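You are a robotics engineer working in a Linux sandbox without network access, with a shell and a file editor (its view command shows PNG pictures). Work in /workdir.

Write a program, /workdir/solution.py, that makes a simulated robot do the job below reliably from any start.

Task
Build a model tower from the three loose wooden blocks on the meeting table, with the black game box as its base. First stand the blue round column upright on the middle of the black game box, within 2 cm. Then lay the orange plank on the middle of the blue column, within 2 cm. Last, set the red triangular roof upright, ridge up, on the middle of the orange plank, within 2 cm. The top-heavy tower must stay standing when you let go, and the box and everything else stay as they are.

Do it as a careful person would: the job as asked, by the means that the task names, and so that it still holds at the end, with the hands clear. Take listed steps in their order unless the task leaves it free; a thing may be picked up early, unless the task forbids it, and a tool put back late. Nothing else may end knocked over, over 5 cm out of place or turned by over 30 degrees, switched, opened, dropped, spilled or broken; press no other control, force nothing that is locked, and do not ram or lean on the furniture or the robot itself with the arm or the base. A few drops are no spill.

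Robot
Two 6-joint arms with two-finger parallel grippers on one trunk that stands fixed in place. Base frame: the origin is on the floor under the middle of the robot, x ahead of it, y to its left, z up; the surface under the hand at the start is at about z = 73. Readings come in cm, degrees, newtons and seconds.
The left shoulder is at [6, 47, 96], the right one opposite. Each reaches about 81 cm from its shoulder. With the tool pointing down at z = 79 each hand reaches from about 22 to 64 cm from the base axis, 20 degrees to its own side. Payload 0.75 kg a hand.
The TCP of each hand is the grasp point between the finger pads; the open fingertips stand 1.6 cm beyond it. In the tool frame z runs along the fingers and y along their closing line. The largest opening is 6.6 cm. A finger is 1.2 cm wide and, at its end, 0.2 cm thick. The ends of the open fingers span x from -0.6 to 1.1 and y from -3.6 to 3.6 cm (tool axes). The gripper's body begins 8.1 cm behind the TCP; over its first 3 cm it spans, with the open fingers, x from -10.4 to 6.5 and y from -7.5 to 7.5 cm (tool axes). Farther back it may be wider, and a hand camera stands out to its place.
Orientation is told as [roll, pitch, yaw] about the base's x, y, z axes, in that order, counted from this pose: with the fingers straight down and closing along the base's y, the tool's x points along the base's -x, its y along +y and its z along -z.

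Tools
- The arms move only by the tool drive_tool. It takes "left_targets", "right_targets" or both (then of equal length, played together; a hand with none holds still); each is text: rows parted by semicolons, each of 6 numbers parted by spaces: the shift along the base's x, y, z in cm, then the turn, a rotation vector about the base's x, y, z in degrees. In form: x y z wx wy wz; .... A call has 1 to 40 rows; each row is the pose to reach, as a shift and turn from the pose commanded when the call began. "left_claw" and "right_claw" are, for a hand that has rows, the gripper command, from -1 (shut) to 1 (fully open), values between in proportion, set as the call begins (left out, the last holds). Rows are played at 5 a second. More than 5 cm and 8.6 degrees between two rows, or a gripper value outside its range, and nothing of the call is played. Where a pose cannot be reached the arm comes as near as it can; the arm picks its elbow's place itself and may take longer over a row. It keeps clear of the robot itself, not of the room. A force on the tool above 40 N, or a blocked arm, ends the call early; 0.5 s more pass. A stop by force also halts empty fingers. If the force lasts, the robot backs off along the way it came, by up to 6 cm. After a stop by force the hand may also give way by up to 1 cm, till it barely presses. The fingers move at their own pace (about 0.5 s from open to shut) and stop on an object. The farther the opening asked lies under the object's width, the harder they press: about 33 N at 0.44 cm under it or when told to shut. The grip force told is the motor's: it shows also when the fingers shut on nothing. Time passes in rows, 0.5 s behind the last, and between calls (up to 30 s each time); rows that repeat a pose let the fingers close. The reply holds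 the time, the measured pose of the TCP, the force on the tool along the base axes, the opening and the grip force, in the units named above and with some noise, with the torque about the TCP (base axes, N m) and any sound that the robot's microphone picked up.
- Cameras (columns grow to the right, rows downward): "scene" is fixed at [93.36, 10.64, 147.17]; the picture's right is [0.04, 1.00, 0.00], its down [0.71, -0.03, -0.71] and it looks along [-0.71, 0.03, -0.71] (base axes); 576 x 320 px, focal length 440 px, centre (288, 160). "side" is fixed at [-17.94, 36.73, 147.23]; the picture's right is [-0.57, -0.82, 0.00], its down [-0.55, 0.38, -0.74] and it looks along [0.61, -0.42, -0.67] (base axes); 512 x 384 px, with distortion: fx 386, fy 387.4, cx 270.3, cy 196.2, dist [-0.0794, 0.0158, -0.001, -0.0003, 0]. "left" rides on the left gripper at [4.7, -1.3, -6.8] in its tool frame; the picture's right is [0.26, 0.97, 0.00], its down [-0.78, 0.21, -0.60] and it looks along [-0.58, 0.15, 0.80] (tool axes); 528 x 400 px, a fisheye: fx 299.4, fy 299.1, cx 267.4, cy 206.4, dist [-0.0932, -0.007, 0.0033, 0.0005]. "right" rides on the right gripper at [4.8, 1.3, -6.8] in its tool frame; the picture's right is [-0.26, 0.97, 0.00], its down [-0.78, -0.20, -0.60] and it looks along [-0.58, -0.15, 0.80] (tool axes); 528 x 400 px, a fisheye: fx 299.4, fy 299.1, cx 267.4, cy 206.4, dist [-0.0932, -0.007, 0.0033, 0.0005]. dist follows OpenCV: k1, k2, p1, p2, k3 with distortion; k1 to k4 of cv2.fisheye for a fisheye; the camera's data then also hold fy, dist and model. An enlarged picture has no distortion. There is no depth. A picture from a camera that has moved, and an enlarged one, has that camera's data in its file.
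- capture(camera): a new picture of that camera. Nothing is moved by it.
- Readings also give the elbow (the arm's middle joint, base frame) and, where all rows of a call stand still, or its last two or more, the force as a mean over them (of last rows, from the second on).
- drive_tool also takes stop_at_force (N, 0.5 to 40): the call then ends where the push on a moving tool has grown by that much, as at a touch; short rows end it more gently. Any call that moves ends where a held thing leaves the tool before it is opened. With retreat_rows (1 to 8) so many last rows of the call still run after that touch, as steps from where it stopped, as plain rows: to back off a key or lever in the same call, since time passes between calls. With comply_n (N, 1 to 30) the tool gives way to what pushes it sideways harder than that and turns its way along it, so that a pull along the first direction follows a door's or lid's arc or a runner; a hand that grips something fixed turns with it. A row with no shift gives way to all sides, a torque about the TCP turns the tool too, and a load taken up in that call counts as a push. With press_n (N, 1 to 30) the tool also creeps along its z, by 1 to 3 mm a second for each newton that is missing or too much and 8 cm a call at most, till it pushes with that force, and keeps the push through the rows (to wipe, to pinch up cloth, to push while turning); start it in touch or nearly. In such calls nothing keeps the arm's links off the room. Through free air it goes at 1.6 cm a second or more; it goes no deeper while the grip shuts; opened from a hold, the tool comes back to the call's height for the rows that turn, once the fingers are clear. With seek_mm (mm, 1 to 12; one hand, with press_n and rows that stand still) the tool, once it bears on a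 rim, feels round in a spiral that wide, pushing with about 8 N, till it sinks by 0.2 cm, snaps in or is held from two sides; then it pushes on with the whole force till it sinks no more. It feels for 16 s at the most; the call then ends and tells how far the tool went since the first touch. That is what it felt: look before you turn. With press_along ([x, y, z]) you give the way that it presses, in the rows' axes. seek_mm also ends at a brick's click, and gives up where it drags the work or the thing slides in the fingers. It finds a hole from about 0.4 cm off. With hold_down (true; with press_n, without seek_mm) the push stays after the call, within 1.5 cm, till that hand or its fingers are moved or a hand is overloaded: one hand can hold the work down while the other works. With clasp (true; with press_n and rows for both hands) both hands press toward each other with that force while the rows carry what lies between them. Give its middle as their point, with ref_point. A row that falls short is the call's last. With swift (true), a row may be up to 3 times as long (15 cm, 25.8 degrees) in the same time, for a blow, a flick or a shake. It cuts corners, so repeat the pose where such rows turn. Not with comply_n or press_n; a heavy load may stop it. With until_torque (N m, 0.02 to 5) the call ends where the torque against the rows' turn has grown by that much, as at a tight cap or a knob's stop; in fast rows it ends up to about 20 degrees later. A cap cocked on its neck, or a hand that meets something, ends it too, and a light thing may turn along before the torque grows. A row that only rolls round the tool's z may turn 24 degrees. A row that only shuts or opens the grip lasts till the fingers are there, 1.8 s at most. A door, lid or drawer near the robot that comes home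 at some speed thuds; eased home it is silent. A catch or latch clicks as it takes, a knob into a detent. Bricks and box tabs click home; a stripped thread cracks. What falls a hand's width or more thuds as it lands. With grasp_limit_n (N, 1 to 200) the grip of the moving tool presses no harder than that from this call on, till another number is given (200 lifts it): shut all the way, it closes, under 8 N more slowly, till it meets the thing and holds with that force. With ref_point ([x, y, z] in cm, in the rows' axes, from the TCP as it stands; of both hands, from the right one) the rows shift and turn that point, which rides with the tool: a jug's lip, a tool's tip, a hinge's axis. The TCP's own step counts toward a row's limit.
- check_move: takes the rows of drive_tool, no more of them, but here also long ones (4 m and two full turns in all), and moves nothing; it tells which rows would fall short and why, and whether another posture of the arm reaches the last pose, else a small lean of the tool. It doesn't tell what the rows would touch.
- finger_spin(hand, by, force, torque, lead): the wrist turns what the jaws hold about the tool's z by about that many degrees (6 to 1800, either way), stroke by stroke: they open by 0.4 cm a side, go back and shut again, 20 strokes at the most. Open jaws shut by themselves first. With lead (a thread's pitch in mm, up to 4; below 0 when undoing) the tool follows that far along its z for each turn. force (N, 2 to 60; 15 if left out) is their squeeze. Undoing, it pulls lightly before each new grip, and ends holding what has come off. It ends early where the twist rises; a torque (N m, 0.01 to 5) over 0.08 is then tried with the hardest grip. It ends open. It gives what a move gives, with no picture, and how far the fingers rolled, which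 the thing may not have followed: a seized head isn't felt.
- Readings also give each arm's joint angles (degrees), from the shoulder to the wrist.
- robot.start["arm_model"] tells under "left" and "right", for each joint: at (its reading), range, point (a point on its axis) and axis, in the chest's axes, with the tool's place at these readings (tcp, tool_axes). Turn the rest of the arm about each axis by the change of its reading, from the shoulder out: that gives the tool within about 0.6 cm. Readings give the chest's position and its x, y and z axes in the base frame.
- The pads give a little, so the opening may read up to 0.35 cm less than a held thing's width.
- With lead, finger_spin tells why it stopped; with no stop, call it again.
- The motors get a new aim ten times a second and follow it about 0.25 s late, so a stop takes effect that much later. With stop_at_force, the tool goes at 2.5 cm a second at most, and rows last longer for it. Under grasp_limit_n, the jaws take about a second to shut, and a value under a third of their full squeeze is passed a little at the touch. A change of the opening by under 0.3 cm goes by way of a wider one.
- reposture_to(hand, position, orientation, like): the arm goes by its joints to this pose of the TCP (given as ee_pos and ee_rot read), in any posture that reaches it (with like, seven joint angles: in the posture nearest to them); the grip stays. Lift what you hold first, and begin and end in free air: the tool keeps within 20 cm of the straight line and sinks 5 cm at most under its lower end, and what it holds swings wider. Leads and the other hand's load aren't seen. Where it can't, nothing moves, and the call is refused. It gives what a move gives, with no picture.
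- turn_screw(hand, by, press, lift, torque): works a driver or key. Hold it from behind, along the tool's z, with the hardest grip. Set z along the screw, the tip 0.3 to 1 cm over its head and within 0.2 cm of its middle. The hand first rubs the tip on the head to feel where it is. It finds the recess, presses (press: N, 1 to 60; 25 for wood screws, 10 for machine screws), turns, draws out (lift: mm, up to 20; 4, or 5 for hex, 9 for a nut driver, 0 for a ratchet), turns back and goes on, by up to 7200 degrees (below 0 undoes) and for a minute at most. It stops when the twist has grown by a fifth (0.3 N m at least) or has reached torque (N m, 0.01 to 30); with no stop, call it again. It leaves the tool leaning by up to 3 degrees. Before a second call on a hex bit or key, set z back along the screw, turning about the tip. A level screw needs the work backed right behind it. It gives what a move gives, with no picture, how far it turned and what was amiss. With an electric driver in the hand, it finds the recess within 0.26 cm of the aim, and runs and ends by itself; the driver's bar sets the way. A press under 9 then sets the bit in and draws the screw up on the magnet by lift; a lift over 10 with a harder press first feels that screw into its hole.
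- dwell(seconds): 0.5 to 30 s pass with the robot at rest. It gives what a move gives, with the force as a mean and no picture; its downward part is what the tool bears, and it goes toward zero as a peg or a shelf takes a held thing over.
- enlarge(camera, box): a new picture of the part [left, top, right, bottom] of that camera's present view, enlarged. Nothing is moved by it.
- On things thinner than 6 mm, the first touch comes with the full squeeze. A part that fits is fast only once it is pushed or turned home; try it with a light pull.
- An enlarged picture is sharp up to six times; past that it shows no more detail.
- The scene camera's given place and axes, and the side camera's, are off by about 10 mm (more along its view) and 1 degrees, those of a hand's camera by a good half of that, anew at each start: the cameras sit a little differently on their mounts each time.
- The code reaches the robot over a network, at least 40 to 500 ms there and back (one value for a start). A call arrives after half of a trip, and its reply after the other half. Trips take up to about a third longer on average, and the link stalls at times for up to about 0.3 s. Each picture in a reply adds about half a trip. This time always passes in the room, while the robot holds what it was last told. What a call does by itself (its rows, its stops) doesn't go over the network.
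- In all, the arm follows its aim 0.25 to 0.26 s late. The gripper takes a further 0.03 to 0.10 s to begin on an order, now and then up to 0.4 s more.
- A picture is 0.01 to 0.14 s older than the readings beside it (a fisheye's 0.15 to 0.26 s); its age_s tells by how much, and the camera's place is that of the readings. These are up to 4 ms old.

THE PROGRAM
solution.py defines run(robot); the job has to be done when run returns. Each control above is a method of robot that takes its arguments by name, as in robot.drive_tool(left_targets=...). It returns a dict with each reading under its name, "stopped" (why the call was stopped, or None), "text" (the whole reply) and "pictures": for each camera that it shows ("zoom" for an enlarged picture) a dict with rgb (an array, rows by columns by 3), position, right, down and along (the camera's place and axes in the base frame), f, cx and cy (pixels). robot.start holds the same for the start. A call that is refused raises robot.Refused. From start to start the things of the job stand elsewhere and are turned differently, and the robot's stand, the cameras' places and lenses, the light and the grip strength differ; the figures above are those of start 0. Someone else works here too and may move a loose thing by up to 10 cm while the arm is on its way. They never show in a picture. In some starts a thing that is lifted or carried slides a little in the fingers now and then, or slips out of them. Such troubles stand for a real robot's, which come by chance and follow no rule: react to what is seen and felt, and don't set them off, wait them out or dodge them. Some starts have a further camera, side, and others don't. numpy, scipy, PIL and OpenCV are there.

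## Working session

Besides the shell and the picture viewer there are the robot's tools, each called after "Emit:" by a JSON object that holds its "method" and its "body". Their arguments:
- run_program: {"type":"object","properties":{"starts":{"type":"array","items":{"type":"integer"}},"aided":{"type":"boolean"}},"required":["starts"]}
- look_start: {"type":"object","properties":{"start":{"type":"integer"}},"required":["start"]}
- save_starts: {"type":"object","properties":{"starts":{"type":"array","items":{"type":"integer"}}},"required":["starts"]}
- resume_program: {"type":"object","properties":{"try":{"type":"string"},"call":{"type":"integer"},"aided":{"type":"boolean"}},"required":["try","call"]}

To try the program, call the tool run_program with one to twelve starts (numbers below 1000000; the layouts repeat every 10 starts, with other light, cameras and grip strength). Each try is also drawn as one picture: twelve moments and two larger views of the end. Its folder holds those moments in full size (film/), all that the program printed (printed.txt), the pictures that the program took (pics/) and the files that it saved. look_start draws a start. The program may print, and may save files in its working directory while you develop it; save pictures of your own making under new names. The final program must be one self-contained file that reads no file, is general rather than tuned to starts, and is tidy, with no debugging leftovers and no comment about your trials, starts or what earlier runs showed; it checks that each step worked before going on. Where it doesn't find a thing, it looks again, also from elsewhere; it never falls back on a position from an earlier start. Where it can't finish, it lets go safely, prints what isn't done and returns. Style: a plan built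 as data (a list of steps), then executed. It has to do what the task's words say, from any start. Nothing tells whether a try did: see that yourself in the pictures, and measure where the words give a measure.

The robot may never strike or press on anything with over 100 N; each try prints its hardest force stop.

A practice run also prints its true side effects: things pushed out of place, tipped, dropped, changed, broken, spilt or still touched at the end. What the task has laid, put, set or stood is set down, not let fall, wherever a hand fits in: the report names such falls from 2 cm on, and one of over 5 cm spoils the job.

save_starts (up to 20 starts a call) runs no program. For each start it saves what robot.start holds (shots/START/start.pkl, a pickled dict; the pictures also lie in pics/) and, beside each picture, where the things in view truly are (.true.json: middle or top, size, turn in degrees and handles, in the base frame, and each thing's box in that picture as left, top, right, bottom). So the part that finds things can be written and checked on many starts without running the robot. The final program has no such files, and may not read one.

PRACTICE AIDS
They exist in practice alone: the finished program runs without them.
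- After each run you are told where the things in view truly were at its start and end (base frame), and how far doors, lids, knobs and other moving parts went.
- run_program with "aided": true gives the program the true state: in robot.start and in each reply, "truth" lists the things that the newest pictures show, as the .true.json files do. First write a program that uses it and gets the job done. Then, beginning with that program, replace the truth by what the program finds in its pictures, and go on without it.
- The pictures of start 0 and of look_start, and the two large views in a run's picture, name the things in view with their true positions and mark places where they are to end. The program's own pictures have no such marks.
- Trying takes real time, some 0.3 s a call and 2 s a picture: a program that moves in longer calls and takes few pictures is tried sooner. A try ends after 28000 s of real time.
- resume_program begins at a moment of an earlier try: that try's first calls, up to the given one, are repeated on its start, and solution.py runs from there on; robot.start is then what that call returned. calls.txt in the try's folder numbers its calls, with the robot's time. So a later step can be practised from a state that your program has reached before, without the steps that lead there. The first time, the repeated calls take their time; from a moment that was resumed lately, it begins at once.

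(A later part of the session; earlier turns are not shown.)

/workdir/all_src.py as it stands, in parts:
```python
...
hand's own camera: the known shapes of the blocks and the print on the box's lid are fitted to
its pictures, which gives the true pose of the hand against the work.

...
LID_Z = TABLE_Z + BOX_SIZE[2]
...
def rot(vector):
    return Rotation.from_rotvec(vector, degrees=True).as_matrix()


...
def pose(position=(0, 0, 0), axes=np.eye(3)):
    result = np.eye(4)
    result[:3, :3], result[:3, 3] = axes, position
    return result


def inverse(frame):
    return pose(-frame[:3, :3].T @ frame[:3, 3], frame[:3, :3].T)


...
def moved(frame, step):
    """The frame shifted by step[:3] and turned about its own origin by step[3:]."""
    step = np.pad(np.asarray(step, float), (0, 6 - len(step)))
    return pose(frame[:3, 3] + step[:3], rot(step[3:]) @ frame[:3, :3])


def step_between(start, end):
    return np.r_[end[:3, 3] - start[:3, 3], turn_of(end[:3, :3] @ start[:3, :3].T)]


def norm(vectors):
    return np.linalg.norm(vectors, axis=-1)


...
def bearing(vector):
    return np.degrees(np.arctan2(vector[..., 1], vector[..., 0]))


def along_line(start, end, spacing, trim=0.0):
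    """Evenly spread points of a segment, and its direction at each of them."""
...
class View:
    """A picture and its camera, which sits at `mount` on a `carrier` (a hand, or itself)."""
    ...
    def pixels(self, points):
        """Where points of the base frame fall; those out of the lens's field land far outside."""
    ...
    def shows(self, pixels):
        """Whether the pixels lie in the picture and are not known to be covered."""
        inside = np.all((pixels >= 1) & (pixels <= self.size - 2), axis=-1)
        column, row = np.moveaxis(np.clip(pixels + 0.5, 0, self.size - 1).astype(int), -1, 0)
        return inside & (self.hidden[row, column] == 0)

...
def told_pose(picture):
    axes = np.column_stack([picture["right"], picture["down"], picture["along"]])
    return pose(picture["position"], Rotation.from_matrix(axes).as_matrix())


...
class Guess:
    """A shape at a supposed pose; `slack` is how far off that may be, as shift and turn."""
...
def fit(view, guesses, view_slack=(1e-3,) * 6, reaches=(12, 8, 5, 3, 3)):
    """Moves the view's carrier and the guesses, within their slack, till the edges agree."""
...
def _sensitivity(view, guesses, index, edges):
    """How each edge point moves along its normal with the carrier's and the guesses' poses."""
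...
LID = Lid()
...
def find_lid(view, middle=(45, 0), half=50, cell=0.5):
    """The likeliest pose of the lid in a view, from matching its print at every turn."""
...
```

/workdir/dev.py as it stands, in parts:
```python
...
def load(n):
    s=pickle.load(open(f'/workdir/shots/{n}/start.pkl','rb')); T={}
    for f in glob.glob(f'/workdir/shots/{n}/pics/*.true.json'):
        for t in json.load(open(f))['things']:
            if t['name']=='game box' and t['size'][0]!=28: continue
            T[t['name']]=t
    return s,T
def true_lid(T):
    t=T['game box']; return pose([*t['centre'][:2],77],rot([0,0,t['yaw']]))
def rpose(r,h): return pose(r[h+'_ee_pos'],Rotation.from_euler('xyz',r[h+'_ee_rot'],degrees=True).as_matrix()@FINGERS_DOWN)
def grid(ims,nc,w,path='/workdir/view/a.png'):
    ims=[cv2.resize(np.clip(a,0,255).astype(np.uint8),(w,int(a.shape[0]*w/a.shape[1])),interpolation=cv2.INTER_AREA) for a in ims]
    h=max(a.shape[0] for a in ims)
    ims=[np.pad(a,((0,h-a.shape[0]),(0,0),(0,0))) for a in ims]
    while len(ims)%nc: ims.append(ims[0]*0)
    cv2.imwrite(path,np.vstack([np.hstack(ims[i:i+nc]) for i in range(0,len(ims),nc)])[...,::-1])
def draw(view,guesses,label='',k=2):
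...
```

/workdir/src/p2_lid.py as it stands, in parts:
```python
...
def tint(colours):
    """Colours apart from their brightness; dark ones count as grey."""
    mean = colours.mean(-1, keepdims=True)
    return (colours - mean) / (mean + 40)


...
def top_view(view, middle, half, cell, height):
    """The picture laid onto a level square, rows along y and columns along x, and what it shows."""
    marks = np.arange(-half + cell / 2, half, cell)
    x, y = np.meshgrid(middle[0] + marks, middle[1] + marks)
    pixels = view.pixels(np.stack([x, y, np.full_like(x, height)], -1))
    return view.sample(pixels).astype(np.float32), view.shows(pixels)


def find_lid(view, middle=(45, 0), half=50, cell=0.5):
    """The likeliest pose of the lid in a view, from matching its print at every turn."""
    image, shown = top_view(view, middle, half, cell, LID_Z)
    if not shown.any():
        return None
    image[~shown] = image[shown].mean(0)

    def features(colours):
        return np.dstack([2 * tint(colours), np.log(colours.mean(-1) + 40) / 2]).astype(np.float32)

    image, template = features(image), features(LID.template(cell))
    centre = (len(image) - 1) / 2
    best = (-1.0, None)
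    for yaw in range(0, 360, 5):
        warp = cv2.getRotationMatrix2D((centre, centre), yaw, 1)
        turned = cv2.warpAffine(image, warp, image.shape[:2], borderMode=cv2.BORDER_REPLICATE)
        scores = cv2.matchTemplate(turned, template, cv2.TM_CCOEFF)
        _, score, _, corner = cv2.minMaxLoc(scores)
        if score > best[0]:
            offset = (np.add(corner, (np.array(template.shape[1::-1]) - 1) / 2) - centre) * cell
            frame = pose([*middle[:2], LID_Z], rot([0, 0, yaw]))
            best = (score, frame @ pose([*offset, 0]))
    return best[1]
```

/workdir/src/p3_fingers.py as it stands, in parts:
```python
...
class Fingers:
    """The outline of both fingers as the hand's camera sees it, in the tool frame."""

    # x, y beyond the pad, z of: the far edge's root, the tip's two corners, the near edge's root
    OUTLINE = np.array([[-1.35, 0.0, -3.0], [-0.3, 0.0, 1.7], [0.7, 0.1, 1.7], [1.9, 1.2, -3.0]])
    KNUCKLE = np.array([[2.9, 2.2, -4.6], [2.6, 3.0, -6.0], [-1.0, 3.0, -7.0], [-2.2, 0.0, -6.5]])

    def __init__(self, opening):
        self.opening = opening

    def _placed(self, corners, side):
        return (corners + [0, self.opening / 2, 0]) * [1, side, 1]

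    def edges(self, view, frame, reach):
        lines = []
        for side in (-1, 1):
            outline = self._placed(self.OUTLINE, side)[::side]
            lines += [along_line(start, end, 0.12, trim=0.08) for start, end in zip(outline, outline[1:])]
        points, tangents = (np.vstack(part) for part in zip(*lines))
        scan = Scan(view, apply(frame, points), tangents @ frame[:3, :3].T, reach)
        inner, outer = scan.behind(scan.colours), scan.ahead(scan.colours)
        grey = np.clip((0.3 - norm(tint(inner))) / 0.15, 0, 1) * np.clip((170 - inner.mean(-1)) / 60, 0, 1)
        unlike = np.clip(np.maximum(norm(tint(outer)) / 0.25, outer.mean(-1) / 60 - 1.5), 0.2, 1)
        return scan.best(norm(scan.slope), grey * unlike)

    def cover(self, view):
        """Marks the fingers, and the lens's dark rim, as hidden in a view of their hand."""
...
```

View /workdir/view/a.png

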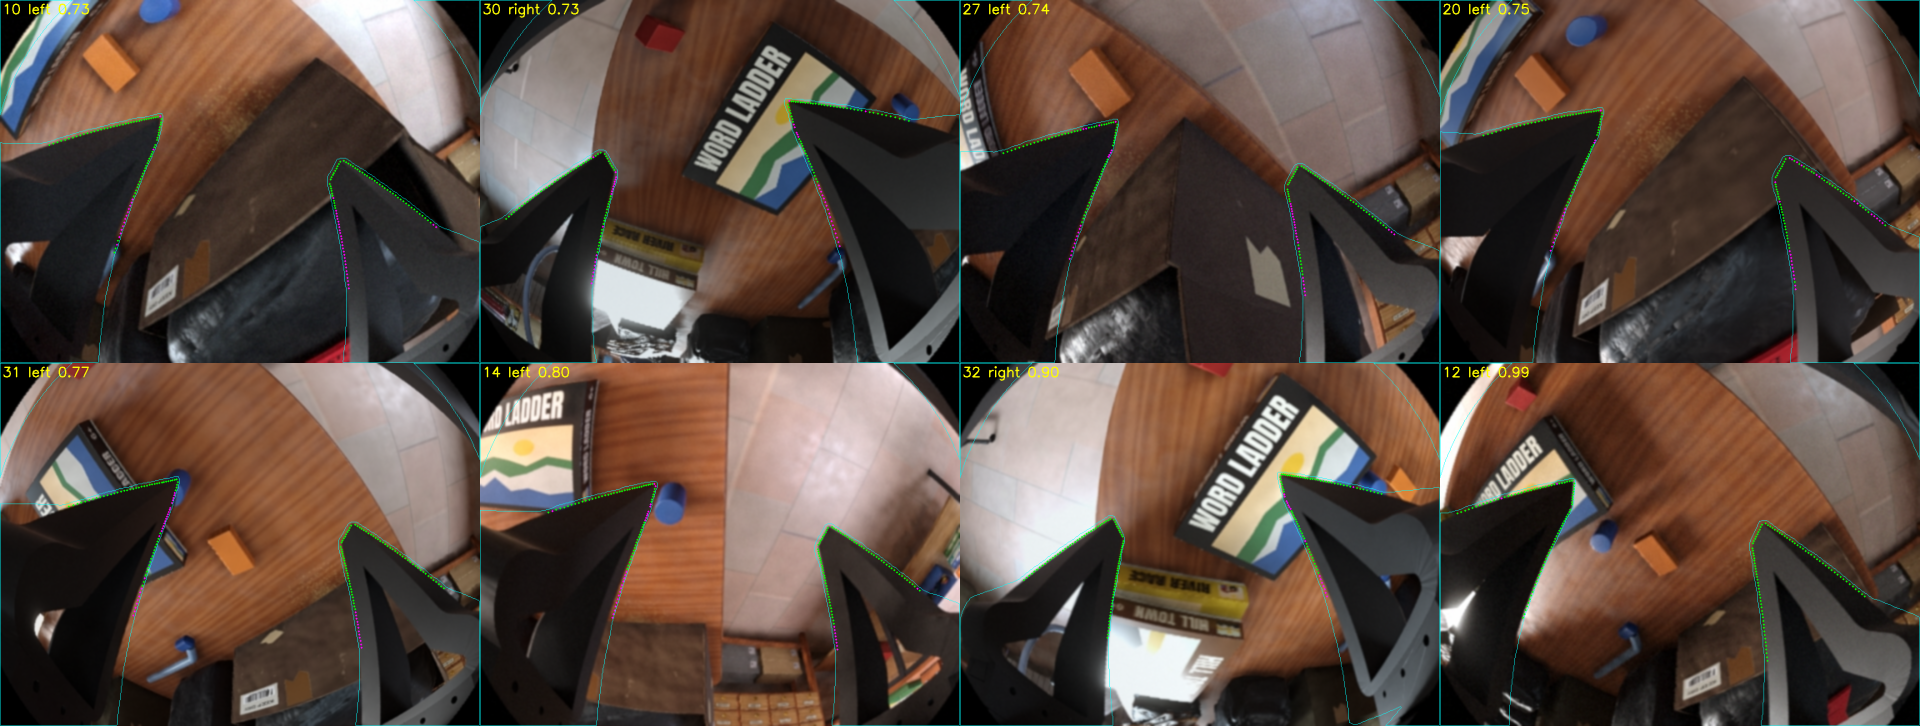

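```bash
cd /workdir; python3 - <<'E'
import re
s=open('src/p3_fingers.py').read()
s=s.replace("""    # x, y beyond the pad, z of: the far edge's root, the tip's two corners, the near edge's root
    OUTLINE = np.array([[-1.35, 0.0, -3.0], [-0.3, 0.0, 1.7], [0.7, 0.1, 1.7], [1.9, 1.2, -3.0]])""","""    # x, y beyond the pad, z: down the edge that is far from the camera, over the tip, and up again
    OUTLINE = np.array([[-0.9, 0.0, -3.0], [-0.5, 0.0, -0.7], [-0.1, 0.0, 1.55], [0.95, 0.0, 1.55],
                        [0.95, 0.2, 1.55], [1.45, 0.85, -0.7], [2.0, 1.5, -3.0]])""")
s=s.replace("lines += [along_line(start, end, 0.12, trim=0.08) for start, end in zip(outline, outline[1:])]","lines += [along_line(start, end, 0.12, trim=0.05) for start, end in zip(outline, outline[1:])]")
open('src/p3_fingers.py','w').write(s)
E
cat > t_fing.py <<'E'
from dev import *
import dev
groups=[]
for n in range(40):
    s,T=load(n)
    for h in ('left','right'):
        p=s['pictures'][h]; groups.append((n,h,inverse(rpose(s,h))@told_pose(p),[(p,6.61)]))
log=pickle.load(open('runs/002_start0/log.pkl','rb'))
ex=[(log[i+1][1]['pictures']['right'],log[i][1]['right_grip_width']) for i in range(len(log)) if log[i][0]=='claw']
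groups[1][3].extend(ex[:3]*3)
def calib(p,M):
    best=None
    for off in [(0,0,0),(.4,0,0),(-.4,0,0),(0,.4,0),(0,-.4,0),(0,0,.5),(0,0,-.5)]:
        v=View(p,moved(M,off)); g=Guess(Fingers(6.61),np.eye(4))
        fit(v,[g],(.6,.6,.6,.5,.5,.5),(30,20,12,8,5,3,3))
        if best is None or g.found>best[1].found: best=(v,g)
    return best[0].carrier
C=[calib(g[3][0][0],g[2]) for g in groups]
V=[[View(p) for p,w in g[3]] for g in groups]
O=Fingers.OUTLINE; K=len(O)
free=[[(0,0)],[(1,0)],[(2,0)],[(2,2)],[(3,0),(4,0)],[(3,2),(4,2)],[(4,1)],[(5,0)],[(5,1)],[(6,0)],[(6,1)],[(0,1),(1,1),(2,1),(3,1)]]
F=len(free)
for it in range(14):
    H=np.zeros((F,F));b=np.zeros(F);keep=[];sup=[]
    for (n,h,M,pics),c,vs in zip(groups,C,V):
        Js=[];Ss=[];ws=[];os_=[]
        for (p,op),v in zip(pics,vs):
            v.carrier=c; g=Guess(Fingers(op),np.eye(4))
            e=g.shape.edges(v,g.pose,8 if it<6 else 4); J=dev._sensitivity(v,[g],0,e)[:,:6]
            P=e.points; side=np.sign(P[:,1]); sg=np.c_[np.ones(len(P)),side,np.ones(len(P))]; Q=P*sg-[0,op/2,0]
            W=np.zeros((len(P),K)); bd=np.full(len(P),9.)
            for k in range(K-1):
                t=np.clip((Q-O[k])@(O[k+1]-O[k])/norm(O[k+1]-O[k])**2,0,1); d=norm(O[k]+t[:,None]*(O[k+1]-O[k])-Q); m=d<bd
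                W[m]=0;W[m,k]=1-t[m];W[m,k+1]=t[m];bd=np.minimum(bd,d)
            pull=-J[:,:3]*sg
            Ss.append(np.column_stack([sum(W[:,k]*pull[:,a] for k,a in f) for f in free])); Js.append(J); os_.append(e.offsets); ws.append(e.weights/(1+(e.offsets/1.5)**2)/9)
            sup.append(np.mean((abs(e.offsets)<1)&(e.weights>.15)))
        J=np.vstack(Js);S=np.vstack(Ss);w=np.concatenate(ws);o=np.concatenate(os_)
        Pm=np.diag(1/np.array([.4,.4,.4,.45,.45,.45])**2); dr=step_between(M,c)
        A=(J.T*w)@J+Pm; B=(J.T*w)@S; ga=(J.T*w)@o-Pm@dr
        H+=(S.T*w)@S-B.T@np.linalg.solve(A,B); b+=(S.T*w)@o-B.T@np.linalg.solve(A,ga); keep.append((A,B,ga))
    x=np.linalg.solve(H+np.eye(F)*3,b)
    for f,d in zip(free,x):
        for k,a in f: O[k,a]+=d
    C=[moved(c,np.linalg.solve(A,ga-B@x)) for c,(A,B,ga) in zip(C,keep)]
    print(it,x,np.mean(sup).round(3),np.round(sup[1:5],2))
print(O.round(2).tolist())
D=np.array([step_between(g[2],c) for g,c in zip(groups,C)])
print(D[::2].mean(0),D[1::2].mean(0),D.std(0), D[10],D[11])
E
time python3 t_fing.py
```

```text
0 [-0.1  -0.1  -0.08  0.14 -0.07  0.11 -0.03 -0.    0.01 -0.05  0.19  0.06] 0.634 [0.77 0.32 0.25 0.14]
1 [-0.07 -0.07 -0.06  0.1  -0.04  0.09 -0.01 -0.01  0.04 -0.03  0.11  0.04] 0.747 [0.77 0.79 0.65 0.32]
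2 [-0.05 -0.04 -0.04  0.06 -0.02  0.06  0.   -0.01  0.03 -0.01  0.04  0.02] 0.762 [0.76 0.8  0.64 0.39]
3 [-0.03 -0.03 -0.03  0.05 -0.02  0.04  0.   -0.01  0.02 -0.01  0.02  0.02] 0.767 [0.75 0.78 0.64 0.51]
4 [-0.02 -0.02 -0.02  0.03 -0.01  0.03  0.   -0.    0.01 -0.    0.01  0.01] 0.766 [0.75 0.78 0.62 0.51]
5 [-0.02 -0.02 -0.01  0.03 -0.01  0.02 -0.   -0.    0.01 -0.    0.    0.01] 0.765 [0.76 0.8  0.59 0.51]
6 [-0.01 -0.   -0.    0.01 -0.    0.01 -0.01 -0.   -0.   -0.    0.    0.  ] 0.78 [0.77 0.82 0.6  0.52]
7 [-0.02 -0.02 -0.01  0.02  0.03  0.04 -0.13  0.   -0.01  0.01 -0.04  0.01] 0.779 [0.76 0.83 0.61 0.53]
8 [-0.01 -0.01 -0.01  0.02  0.01  0.02 -0.05  0.   -0.01  0.01 -0.02  0.01] 0.764 [0.7  0.81 0.59 0.52]
9 [-0.01 -0.01 -0.01  0.02  0.    0.02 -0.02  0.    0.    0.   -0.    0.01] 0.761 [0.7  0.81 0.59 0.51]
10 [-0.01 -0.01 -0.01  0.01 -0.    0.01 -0.01 -0.    0.    0.   -0.    0.01] 0.759 [0.7  0.8  0.59 0.49]
11 [-0.01 -0.01 -0.01  0.01 -0.    0.01 -0.   -0.    0.   -0.    0.    0.01] 0.757 [0.69 0.8  0.58 0.48]
12 [-0.01 -0.01 -0.01  0.01 -0.    0.01 -0.   -0.    0.01 -0.    0.    0.  ] 0.756 [0.69 0.8  0.59 0.48]
13 [-0.01 -0.01 -0.01  0.01 -0.    0.01  0.   -0.    0.   -0.    0.    0.  ] 0.756 [0.69 0.81 0.61 0.48]
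[[-1.26, 0.2, -3.0], [-0.87, 0.2, -0.7], [-0.39, 0.2, 2.07], [0.81, 0.2, 2.04], [0.81, -0.05, 2.04], [1.41, 0.97, -0.7], [1.92, 1.82, -3.0]]
[ 0.01  0.12 -0.04  0.48  0.01 -0.04] [-0.01 -0.05  0.04 -0.62 -0.01  0.11] [0.43 0.36 0.56 0.6  0.25 0.28] [ 0.32 -0.25 -0.16  0.31 -0.07  0.22] [ 0.33  0.02 -0.66 -0.51  0.   -0.06]
real	0m15.519s
user	0m15.118s
sys	0m0.528s
```

```bash
cd /workdir; python3 - <<'E'
s=open('t_fing.py').read()
s=s.replace(",[(0,1),(1,1),(2,1),(3,1)]]","]").replace("[(4,1)],","").replace("[.4,.4,.4,.45,.45,.45]","[.4,.4,.4,.3,.3,.3]").replace("range(14)","range(10)")
s=s.replace("O=Fingers.OUTLINE; K=len(O)","O=Fingers.OUTLINE; K=len(O); O[:4,1]=0.1; O[4,1]=0.25")
s=s.replace("groups[1][3].extend(ex[:3]*3)","groups[1][3].extend(ex[:3])")
s+='''
ims=[]
for (p,op),v in zip(groups[1][3],V[1]):
    v.carrier=C[1]; ims.append(draw(v,[Guess(Fingers(op),np.eye(4))],str(op))[200:700,100:1000])
grid(ims,2,900)
'''
open('t_fing.py','w').write(s)
E
python3 t_fing.py | tail -3
```

```text
9 [-0.01  0.   -0.    0.   -0.    0.   -0.    0.   -0.    0.  ] 0.751 [0.88 0.85 0.66 0.48]
[[-1.08, 0.1, -3.0], [-0.68, 0.1, -0.7], [-0.23, 0.1, 1.76], [0.81, 0.1, 1.73], [0.81, 0.25, 1.73], [1.42, 0.92, -0.7], [1.86, 1.98, -3.0]]
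[ 0.01  0.13 -0.05  0.2   0.    0.02] [-0.01 -0.05  0.03 -0.28 -0.01  0.05] [0.44 0.36 0.54 0.28 0.15 0.23] [ 0.32 -0.25 -0.15  0.03 -0.04  0.27] [ 0.32  0.02 -0.65 -0.18  0.   -0.11]
```

View /workdir/view/a.png

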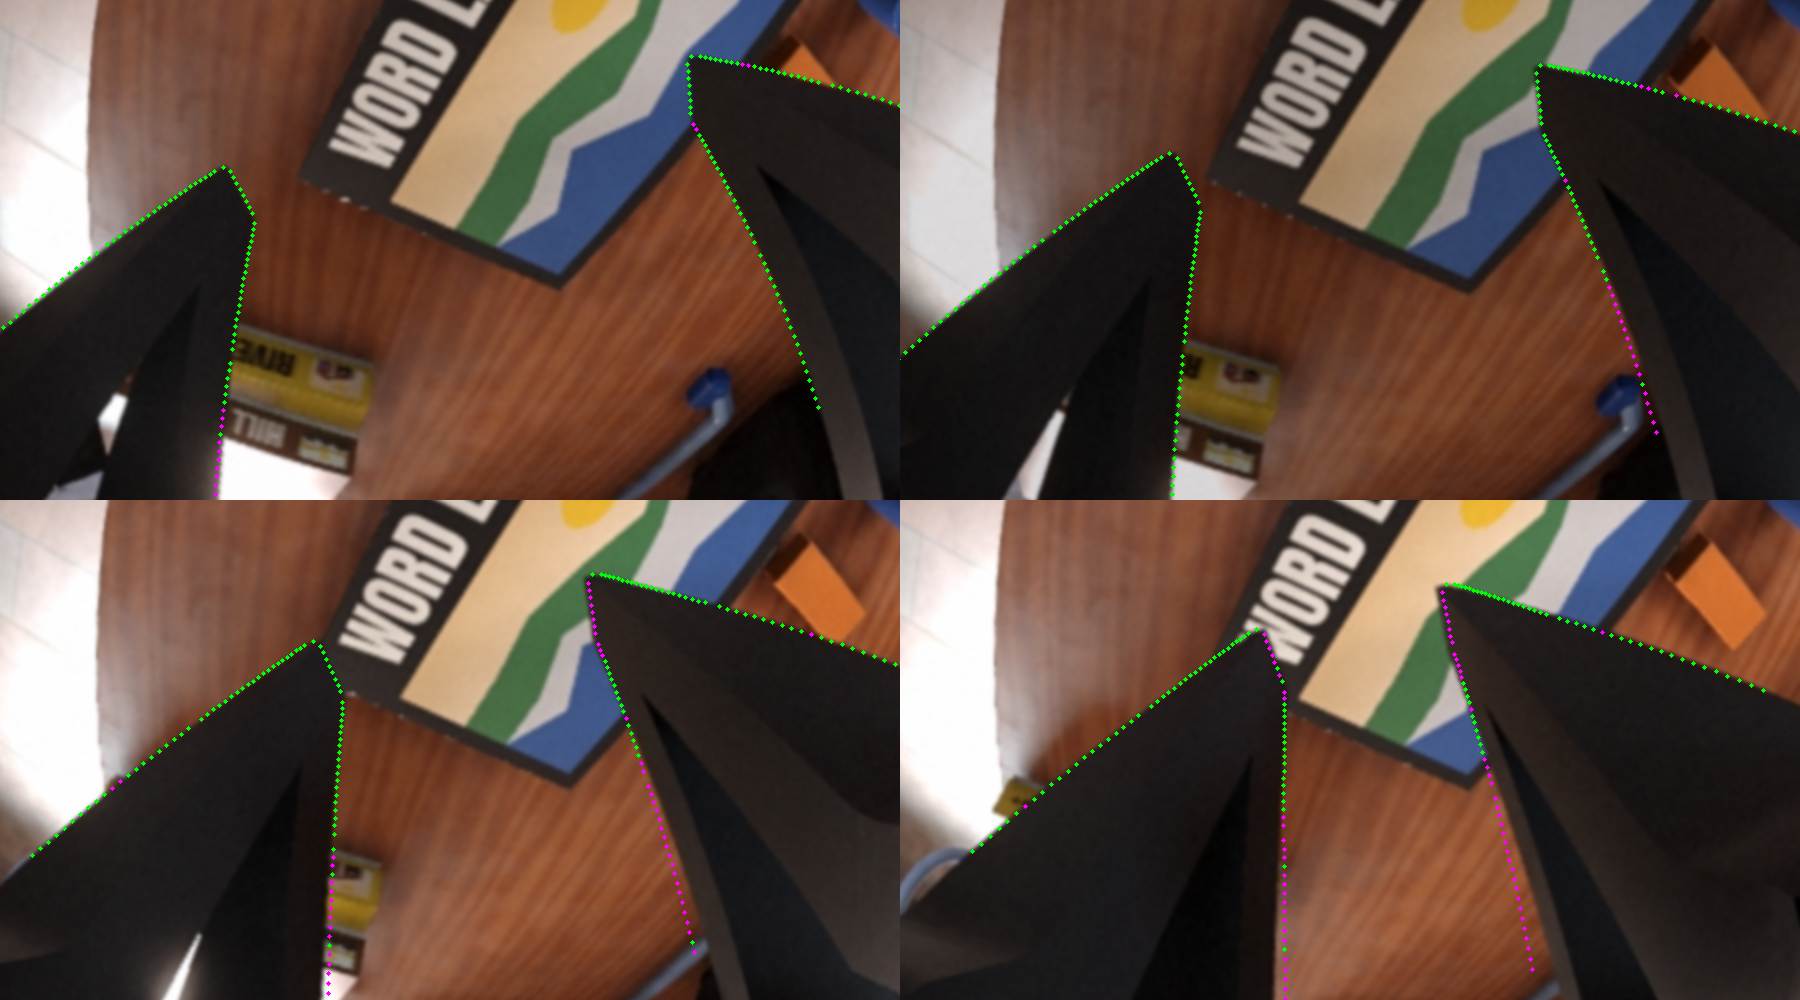

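```bash
cd /workdir; python3 - <<'E'
s=open('t_fing.py').read()
s=s.replace("[(6,0)],[(6,1)]]","[(6,0)],[(6,1)],[(0,1)],[(1,1)]]").replace("O[:4,1]=0.1; O[4,1]=0.25","O[:4,1]=[.4,.2,0.03,0.03]; O[4,1]=0.2").replace("range(10)","range(14)")
open('t_fing.py','w').write(s)
E
python3 t_fing.py | tail -3
```

```text
13 [ 0.  0.  0.  0.  0. -0.  0. -0.  0. -0. -0. -0.] 0.942 [0.97 0.96 0.96 0.94]
[[-1.76, 0.46, -3.0], [-0.94, 0.24, -0.7], [-0.14, 0.03, 1.63], [0.87, 0.03, 1.63], [0.87, 0.2, 1.63], [1.33, 1.22, -0.7], [1.79, 2.22, -3.0]]
[ 0.01  0.07 -0.04 -0.01 -0.    0.01] [-0.01  0.02  0.04 -0.04  0.    0.09] [0.45 0.36 0.56 0.16 0.11 0.25] [ 0.33 -0.31 -0.11 -0.22 -0.14  0.28] [ 0.33  0.09 -0.65  0.08 -0.02 -0.08]
```

```bash
cd /workdir; python3 - <<'E'
s=open('src/p3_fingers.py').read()
a=s.index("    OUTLINE = "); b=s.index("    KNUCKLE")
s=s[:a]+"""    OUTLINE = np.array([[-1.76, 0.46, -3.0], [-0.14, 0.03, 1.63], [0.87, 0.03, 1.63], [0.87, 0.2, 1.63],
                        [1.79, 2.22, -3.0]])
"""+s[b:]
s=s.replace("[[2.9, 2.2, -4.6], [2.6, 3.0, -6.0], [-1.0, 3.0, -7.0], [-2.2, 0.0, -6.5]]","[[2.9, 2.6, -4.6], [2.6, 3.0, -6.0], [-1.0, 3.0, -7.5], [-3.0, 0.8, -6.5]]")
open('src/p3_fingers.py','w').write(s)
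E
cat > t_find.py <<'E'
from dev import *
import time
out={}
for n in range(40):
    s,T=load(n); row=[]
    if 'game box' not in T: 
        print(n,'no truth'); 
    for c,p in s['pictures'].items():
        if c in('left','right'):
            Tr=rpose(s,c); M=inverse(Tr)@told_pose(p); best=None
            for off in [(0,0,0),(.4,0,0),(-.4,0,0),(0,.4,0),(0,-.4,0),(0,0,.5),(0,0,-.5)]:
                v=View(p,moved(M,off)); g=Guess(Fingers(6.61),np.eye(4))
                fit(v,[g],(.6,.6,.6,.3,.3,.3),(30,20,12,8,5,3,3))
                if best is None or g.found>best[1].found: best=(v,g)
            v=View(p,Tr,best[0].carrier); Fingers(6.61).cover(v); sl=(.5,.5,.5,2,2,4)
        else:
            v=View(p); sl=(.7,.7,.7,.6,.6,.6)
        t=time.time(); L=find_lid(v); g=Guess(LID,L,(3,3,1e-3,1e-3,1e-3,8))
        fit(v,[g],sl,(16,12,8,5,3,3))
        d=step_between(true_lid(T),g.pose) if 'game box' in T else np.r_[g.pose[:2,3],0,0,0,bearing(g.pose[:3,0])]
        row.append(f'{c:5s} {g.found:3d} {g.support:.2f} [{d[0]:5.1f} {d[1]:5.1f} {d[5]:6.1f}]')
        if g.found>80 and g.support>.5 and 'game box' in T:
            v.carrier=true_lid(T)@inverse(g.pose)@v.carrier
            out[n,c]=v.camera
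    print(n,' | '.join(row))
pickle.dump(out,open('cams.pkl','wb'))
E
time python3 t_find.py
```

```text
0 scene 383 0.98 [ -0.1  -0.2   -1.9] | right 378 0.99 [ -0.2   0.1   -2.8] | left   59 0.21 [  8.8  10.3 -176.4] | side  389 0.98 [  0.1  -0.8   -1.3]
1 scene 391 0.99 [  1.0  -0.7    0.1] | right  31 0.08 [-16.0   7.7 -135.1] | left   46 0.19 [ -8.3  13.6 -179.3] | side  393 0.99 [  1.0   0.3    0.3]
2 scene 386 0.98 [ -1.2   0.5    0.1] | right 313 0.98 [ -0.1   0.7    2.9] | left  102 0.26 [ 37.1  19.3   23.5] | side  387 0.98 [  1.7  -0.8    0.1]
3 scene 390 0.99 [ -0.4   0.2   -0.3] | right  55 0.14 [ -5.7 -11.1 -171.6] | left  305 0.91 [  1.6   0.6    2.2] | side  395 1.00 [ -1.2  -0.2    0.5]
4 scene 386 0.98 [ -1.5  -1.4   -0.1] | right 327 0.98 [  0.7   0.2   -0.4] | left  316 0.98 [ -2.1  -1.3   -3.3] | side  366 0.93 [ -1.4  -2.3    0.2]
5 scene  58 0.15 [-12.9 -29.6 -173.4] | right 328 0.98 [ -0.2  -0.3    4.2] | left  193 0.92 [ -1.1   0.1   -1.6] | side  393 0.99 [ -0.7  -1.9   -0.9]
6 scene  68 0.17 [  6.3  23.0  -16.4] | right 373 0.99 [  0.4  -1.1   -0.2] | left   53 0.15 [ -6.0  41.2  -52.4] | side   63 0.16 [-11.9  -6.2 -171.6]
7 scene 391 0.99 [ -1.4   1.8    0.0] | right 395 1.00 [ -0.3   0.5    0.8] | left   62 0.22 [ -5.8  13.3   10.0] | side  390 0.99 [  1.1   0.2   -0.7]
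8 scene 394 1.00 [ -0.3  -1.0    0.5] | right  49 0.14 [ 11.5 -11.8 -152.9] | left  247 0.94 [ -0.6  -2.0    2.7] | side  392 0.99 [ -0.1   0.2    0.2]
9 scene 387 0.98 [  0.9  -0.0   -0.6] | right 325 0.97 [  0.7   0.8    4.6] | left   42 0.14 [ -0.7  18.0  173.5] | side  392 0.99 [ -0.2   0.2    0.1]
10 scene 392 0.99 [  0.2  -1.2    0.3] | right 369 0.99 [ -0.3   0.3   -2.9] | left   79 0.24 [  9.2   9.0 -169.8] | side  100 0.25 [  7.9  11.9 -177.7]
11 scene 390 0.99 [ -1.5  -0.1   -0.2] | right  80 0.21 [  8.8  -4.4    9.7] | left   42 0.12 [  2.8  17.2  124.8] | side  391 0.99 [ -0.6  -0.4    0.1]
12 scene 376 0.95 [  1.9   0.9   -1.7] | right 320 0.98 [ -0.4   0.4    2.9] | left   43 0.11 [  3.9  25.7 -105.4] | side  388 0.98 [  0.2  -1.0   -0.4]
13 scene 391 0.99 [  0.9   0.9   -0.2] | right  60 0.15 [ -5.6 -11.0 -170.2] | left   59 0.17 [-12.4  40.2  -79.5] | side  394 1.00 [  0.7  -0.1    0.2]
14 scene 392 0.99 [  0.2  -0.6    0.6] | right 317 0.98 [  0.7  -0.0   -0.5] | left  278 0.97 [ -1.4  -0.8   -1.3] | side  393 0.99 [ -0.1   0.2    0.4]
15 scene 392 0.99 [  1.6   1.7    0.2] | right  56 0.14 [ 44.0  -0.3   52.9] | left   51 0.17 [ 14.1   1.6  171.8] | side  392 0.99 [ -1.0  -1.2   -0.2]
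16 scene 389 0.98 [  2.1  -0.7    1.0] | right 351 1.00 [  0.4  -1.1   -0.3] | left   42 0.22 [ 10.5  26.9   24.4] | side  389 0.98 [ -1.5   0.5    0.6]
17 scene 373 0.94 [ -2.1   1.1    0.2] | right 395 1.00 [ -0.3   0.5    0.6] | left   33 0.09 [-14.3  31.1 -111.1] | side  366 0.99 [ -1.0  -0.2   -0.3]
18 scene 102 0.26 [ 11.3  -1.8 -179.8] | right 343 0.92 [  0.8   0.0   -0.5] | left  202 0.89 [ -0.9  -2.1    2.2] | side  390 0.99 [ -0.8  -0.6    0.6]
19 scene 389 0.98 [ -0.3  -0.3    0.2] | right  32 0.10 [ -7.4   9.4  179.8] | left   37 0.16 [  1.5  21.9 -175.5] | side  391 0.99 [  0.5   0.3   -1.0]
20 scene 392 0.99 [  0.9   1.0   -1.0] | right  72 0.23 [ 42.2   2.4    5.6] | left   60 0.20 [  8.7   9.1 -175.2] | side   64 0.16 [  9.8  10.4 -177.7]
21 scene 391 0.99 [ -1.1   1.7   -0.2] | right  25 0.06 [-16.0   6.9 -135.1] | left   82 0.21 [ 35.4  11.1  -73.7] | side  390 0.99 [ -1.7  -0.5    0.3]
22 scene 388 0.99 [  0.2   1.8   -0.9] | right 317 0.99 [ -0.3   0.3    2.9] | left  101 0.26 [ 36.1  18.0   22.1] | side  390 0.99 [ -0.6  -0.4   -0.6]
23 scene 392 0.99 [ -1.2   0.1    0.6] | right 352 0.99 [ -0.2   1.2    0.4] | left   50 0.15 [-12.0  40.0  -81.2] | side  392 0.99 [ -0.6  -0.6   -0.1]
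24 scene 393 0.99 [ -1.2  -0.6    0.8] | right 355 0.99 [  0.5   0.1   -0.2] | left  296 0.97 [ -1.7  -0.9   -1.9] | side  300 0.76 [ -0.0  -0.8    0.3]
25 scene 356 0.90 [ -0.1   0.2   -0.1] | right 351 0.97 [  0.3  -0.1    3.8] | left  263 0.94 [ -1.0  -0.0   -1.5] | side  391 0.99 [  1.2  -2.1    0.5]
26 scene 392 0.99 [  1.0  -0.4   -0.3] | right 376 0.99 [  0.4  -1.3   -0.6] | left   41 0.13 [ -6.3  33.8  -54.4] | side  392 0.99 [ -0.4   1.9    0.1]
27 scene  88 0.22 [  5.3 -15.4 -176.0] | right 354 0.98 [ -0.5   0.5    0.7] | left   36 0.11 [-13.4  32.3 -115.8] | side  393 0.99 [ -0.5  -0.1    0.1]
28 scene 383 0.97 [  1.0   0.7    0.6] | right  45 0.14 [ 10.0 -11.5  174.3] | left  226 0.87 [ -1.0  -2.2    2.0] | side  389 0.98 [ -1.1  -1.0    1.0]
29 scene 383 0.97 [  0.6   1.5   -1.3] | right  64 0.19 [ -7.2   8.9 -178.2] | left   53 0.17 [  2.5  20.7  174.9] | side  394 1.00 [ -0.1   0.1   -0.5]
30 scene 392 0.99 [ -1.1   0.2    0.4] | right 285 0.97 [ -0.5   0.1   -3.3] | left  146 0.82 [  1.4  -0.6    3.6] | side  393 0.99 [ -0.2  -0.7   -0.7]
31 scene 391 0.99 [ -0.5  -0.1   -1.0] | right 183 0.93 [ -0.9   2.6    2.5] | left   86 0.22 [ 34.9  10.7  -74.3] | side  375 0.95 [  0.5   1.5   -0.5]
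32 scene 388 0.98 [  1.6  -0.7   -0.5] | right 300 0.99 [ -0.5   0.5    3.2] | left   32 0.08 [  3.9  25.1 -105.4] | side  391 0.99 [  0.0  -0.6   -0.3]
33 scene 394 1.00 [  0.7   0.4    0.5] | right 366 0.99 [ -0.2   1.3    1.5] | left   43 0.14 [-13.7  12.4  109.1] | side  392 0.99 [  0.1   0.7   -0.5]
34 scene 387 0.98 [  0.0  -0.9   -0.3] | right 330 0.99 [  0.4   0.1   -0.1] | left  223 0.94 [ -1.8  -0.8   -1.9] | side  377 0.95 [  0.4   0.4    0.7]
35 scene 387 0.98 [ -1.3   0.3   -0.0] | right 337 0.98 [ -0.1  -0.2    4.2] | left  281 0.96 [ -0.9  -0.0   -1.4] | side  342 0.87 [  0.3   0.8   -0.2]
36 scene  74 0.19 [-11.2 -10.3 -169.2] | right 324 0.98 [  0.5  -1.3   -0.5] | left  261 0.97 [  0.3   1.0    1.9] | side   60 0.15 [-13.4  17.0  124.3]
37 scene  84 0.21 [  3.9 -12.3 -174.8] | right 395 1.00 [ -0.3   0.7    1.1] | left   31 0.08 [-14.2  31.3 -118.9] | side  362 0.92 [  0.2  -0.4   -0.7]
38 scene 381 0.96 [  0.6   1.9    0.1] | right  51 0.14 [ 12.5  -9.7  179.1] | left   43 0.11 [-13.4  30.1  130.0] | side  394 1.00 [  0.4  -0.2    0.9]
39 scene 392 0.99 [ -0.6  -0.8    1.7] | right 375 0.99 [  1.0   1.3    4.0] | left  267 0.95 [  0.5  -0.0    0.2] | side  361 0.91 [ -1.6  -1.4    0.5]
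real	1m16.451s
user	1m16.194s
sys	0m0.172s
```

```bash
cd /workdir; python3 - <<'E'
s=open('src/p2_lid.py').read()
a=s.index("def find_lid")
s=s[:a]+'''def lid_candidates(view, middle, half, cell=0.5):
    """The likeliest poses of the lid in a view, from matching its print at every turn."""
    def relief(colours, shown):
        layers = np.dstack([2 * tint(colours), np.log(colours.mean(-1) + 40)]).astype(np.float32)
        weight = np.float32(shown)[..., None]

        def around(values):
            return (cv2.GaussianBlur(values * weight, (0, 0), 2 / cell)
                    / (cv2.GaussianBlur(weight, (0, 0), 2 / cell)[..., None] + 1e-3))

        layers = (layers - around(layers)) * weight
        return layers / np.sqrt(around(layers ** 2).sum(-1, keepdims=True) + 0.1 ** 2)

    image = relief(*top_view(view, middle, half, cell, LID_Z))
    template = LID.template(cell)
    template = relief(template, np.ones(template.shape[:2]))
    centre = (len(image) - 1) / 2
    peaks = []
    for yaw in range(0, 360, 5):
        turned = cv2.warpAffine(image, cv2.getRotationMatrix2D((centre, centre), yaw, 1), image.shape[:2])
        _, score, _, corner = cv2.minMaxLoc(cv2.matchTemplate(turned, template, cv2.TM_CCORR))
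        offset = (np.add(corner, (np.array(template.shape[1::-1]) - 1) / 2) - centre) * cell
        peaks.append((score, pose([*middle[:2], LID_Z], rot([0, 0, yaw])) @ pose([*offset, 0])))
    return [frame for _, frame in sorted(peaks, key=lambda peak: -peak[0])[:6]]


def find_lid(view, view_slack, middle=(45, 0), half=55):
    """The lid as fitted in this view, whose carrier is corrected on the way; None if not there."""
    told = view.carrier
    for frame in lid_candidates(view, middle, half):
        guess = Guess(LID, frame, (3, 3, 1e-3, 1e-3, 1e-3, 8))
        fit(view, [guess], view_slack, (16, 12, 8, 5, 3, 3))
        if guess.found >= 100 and guess.support >= 0.5:
            return guess
        view.carrier = told
    return None


'''
open('src/p2_lid.py','w').write(s)
s=open('t_find.py').read()
s=s.replace("""L=find_lid(v); g=Guess(LID,L,(3,3,1e-3,1e-3,1e-3,8))
        fit(v,[g],sl,(16,12,8,5,3,3))""","""g=find_lid(v,sl)
        if g is None: row.append(f'{c} -'); continue""").replace("""f'{c:5s} {g.found:3d} {g.support:.2f} [{d[0]:5.1f} {d[1]:5.1f} {d[5]:6.1f}]'""","""f'{c} {g.support:.2f} {norm(d[:2]):.1f}'""")
s=s.replace("    print(n,' | '.join(row))","    if any('-' in r for r in row): print(n,' | '.join(row))")
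open('t_find.py','w').write(s)
E
time python3 t_find.py
cat > t_col.py <<'E'
from dev import *
cams=pickle.load(open('cams.pkl','rb'))
ims={k:[] for k in ('toy plank','toy roof','toy column')}
for (n,c),C in cams.items():
    s,T=load(n); v=View(s['pictures'][c],C)
    for k in ims:
        if k not in T: continue
        P=np.array(T[k]['centre']); u=v.pixels(P); r=int(6*v.focal[0]/norm(P-C[:3,3]))
        if not v.shows(u): continue
        im=np.pad(s['pictures'][c]['rgb'],((200,200),(200,200),(0,0)))
        x,y=np.int32(u)+200
        ims[k].append(cv2.resize(im[y-r:y+r,x-r:x+r],(80,80)))
grid(ims['toy plank']+ims['toy roof'][::2]+ims['toy column'][::2],22,80)
E
python3 t_col.py
```

```text
0 scene 0.98 0.2 | right 0.99 0.3 | left - | side 0.98 0.8
2 scene 0.98 1.3 | right 0.98 0.7 | left - | side 0.98 1.9
12 scene 0.95 2.1 | right 0.98 0.6 | left - | side 0.98 1.0
15 scene 0.99 2.3 | right 0.98 0.1 | left - | side 0.99 1.6
19 scene 0.98 0.4 | right 0.98 1.3 | left - | side 0.99 0.5
21 scene 0.99 2.1 | right 0.91 3.3 | left - | side 0.99 1.8
23 scene 0.99 1.2 | right 0.99 1.2 | left - | side 0.99 0.9
27 scene 0.98 2.0 | right 0.98 0.7 | left - | side 0.99 0.5
32 scene 0.98 1.8 | right 0.99 0.7 | left - | side 0.99 0.6
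38 scene 0.96 2.0 | right 0.98 0.6 | left - | side 1.00 0.4
real	1m25.808s
user	1m25.648s
sys	0m0.296s
```

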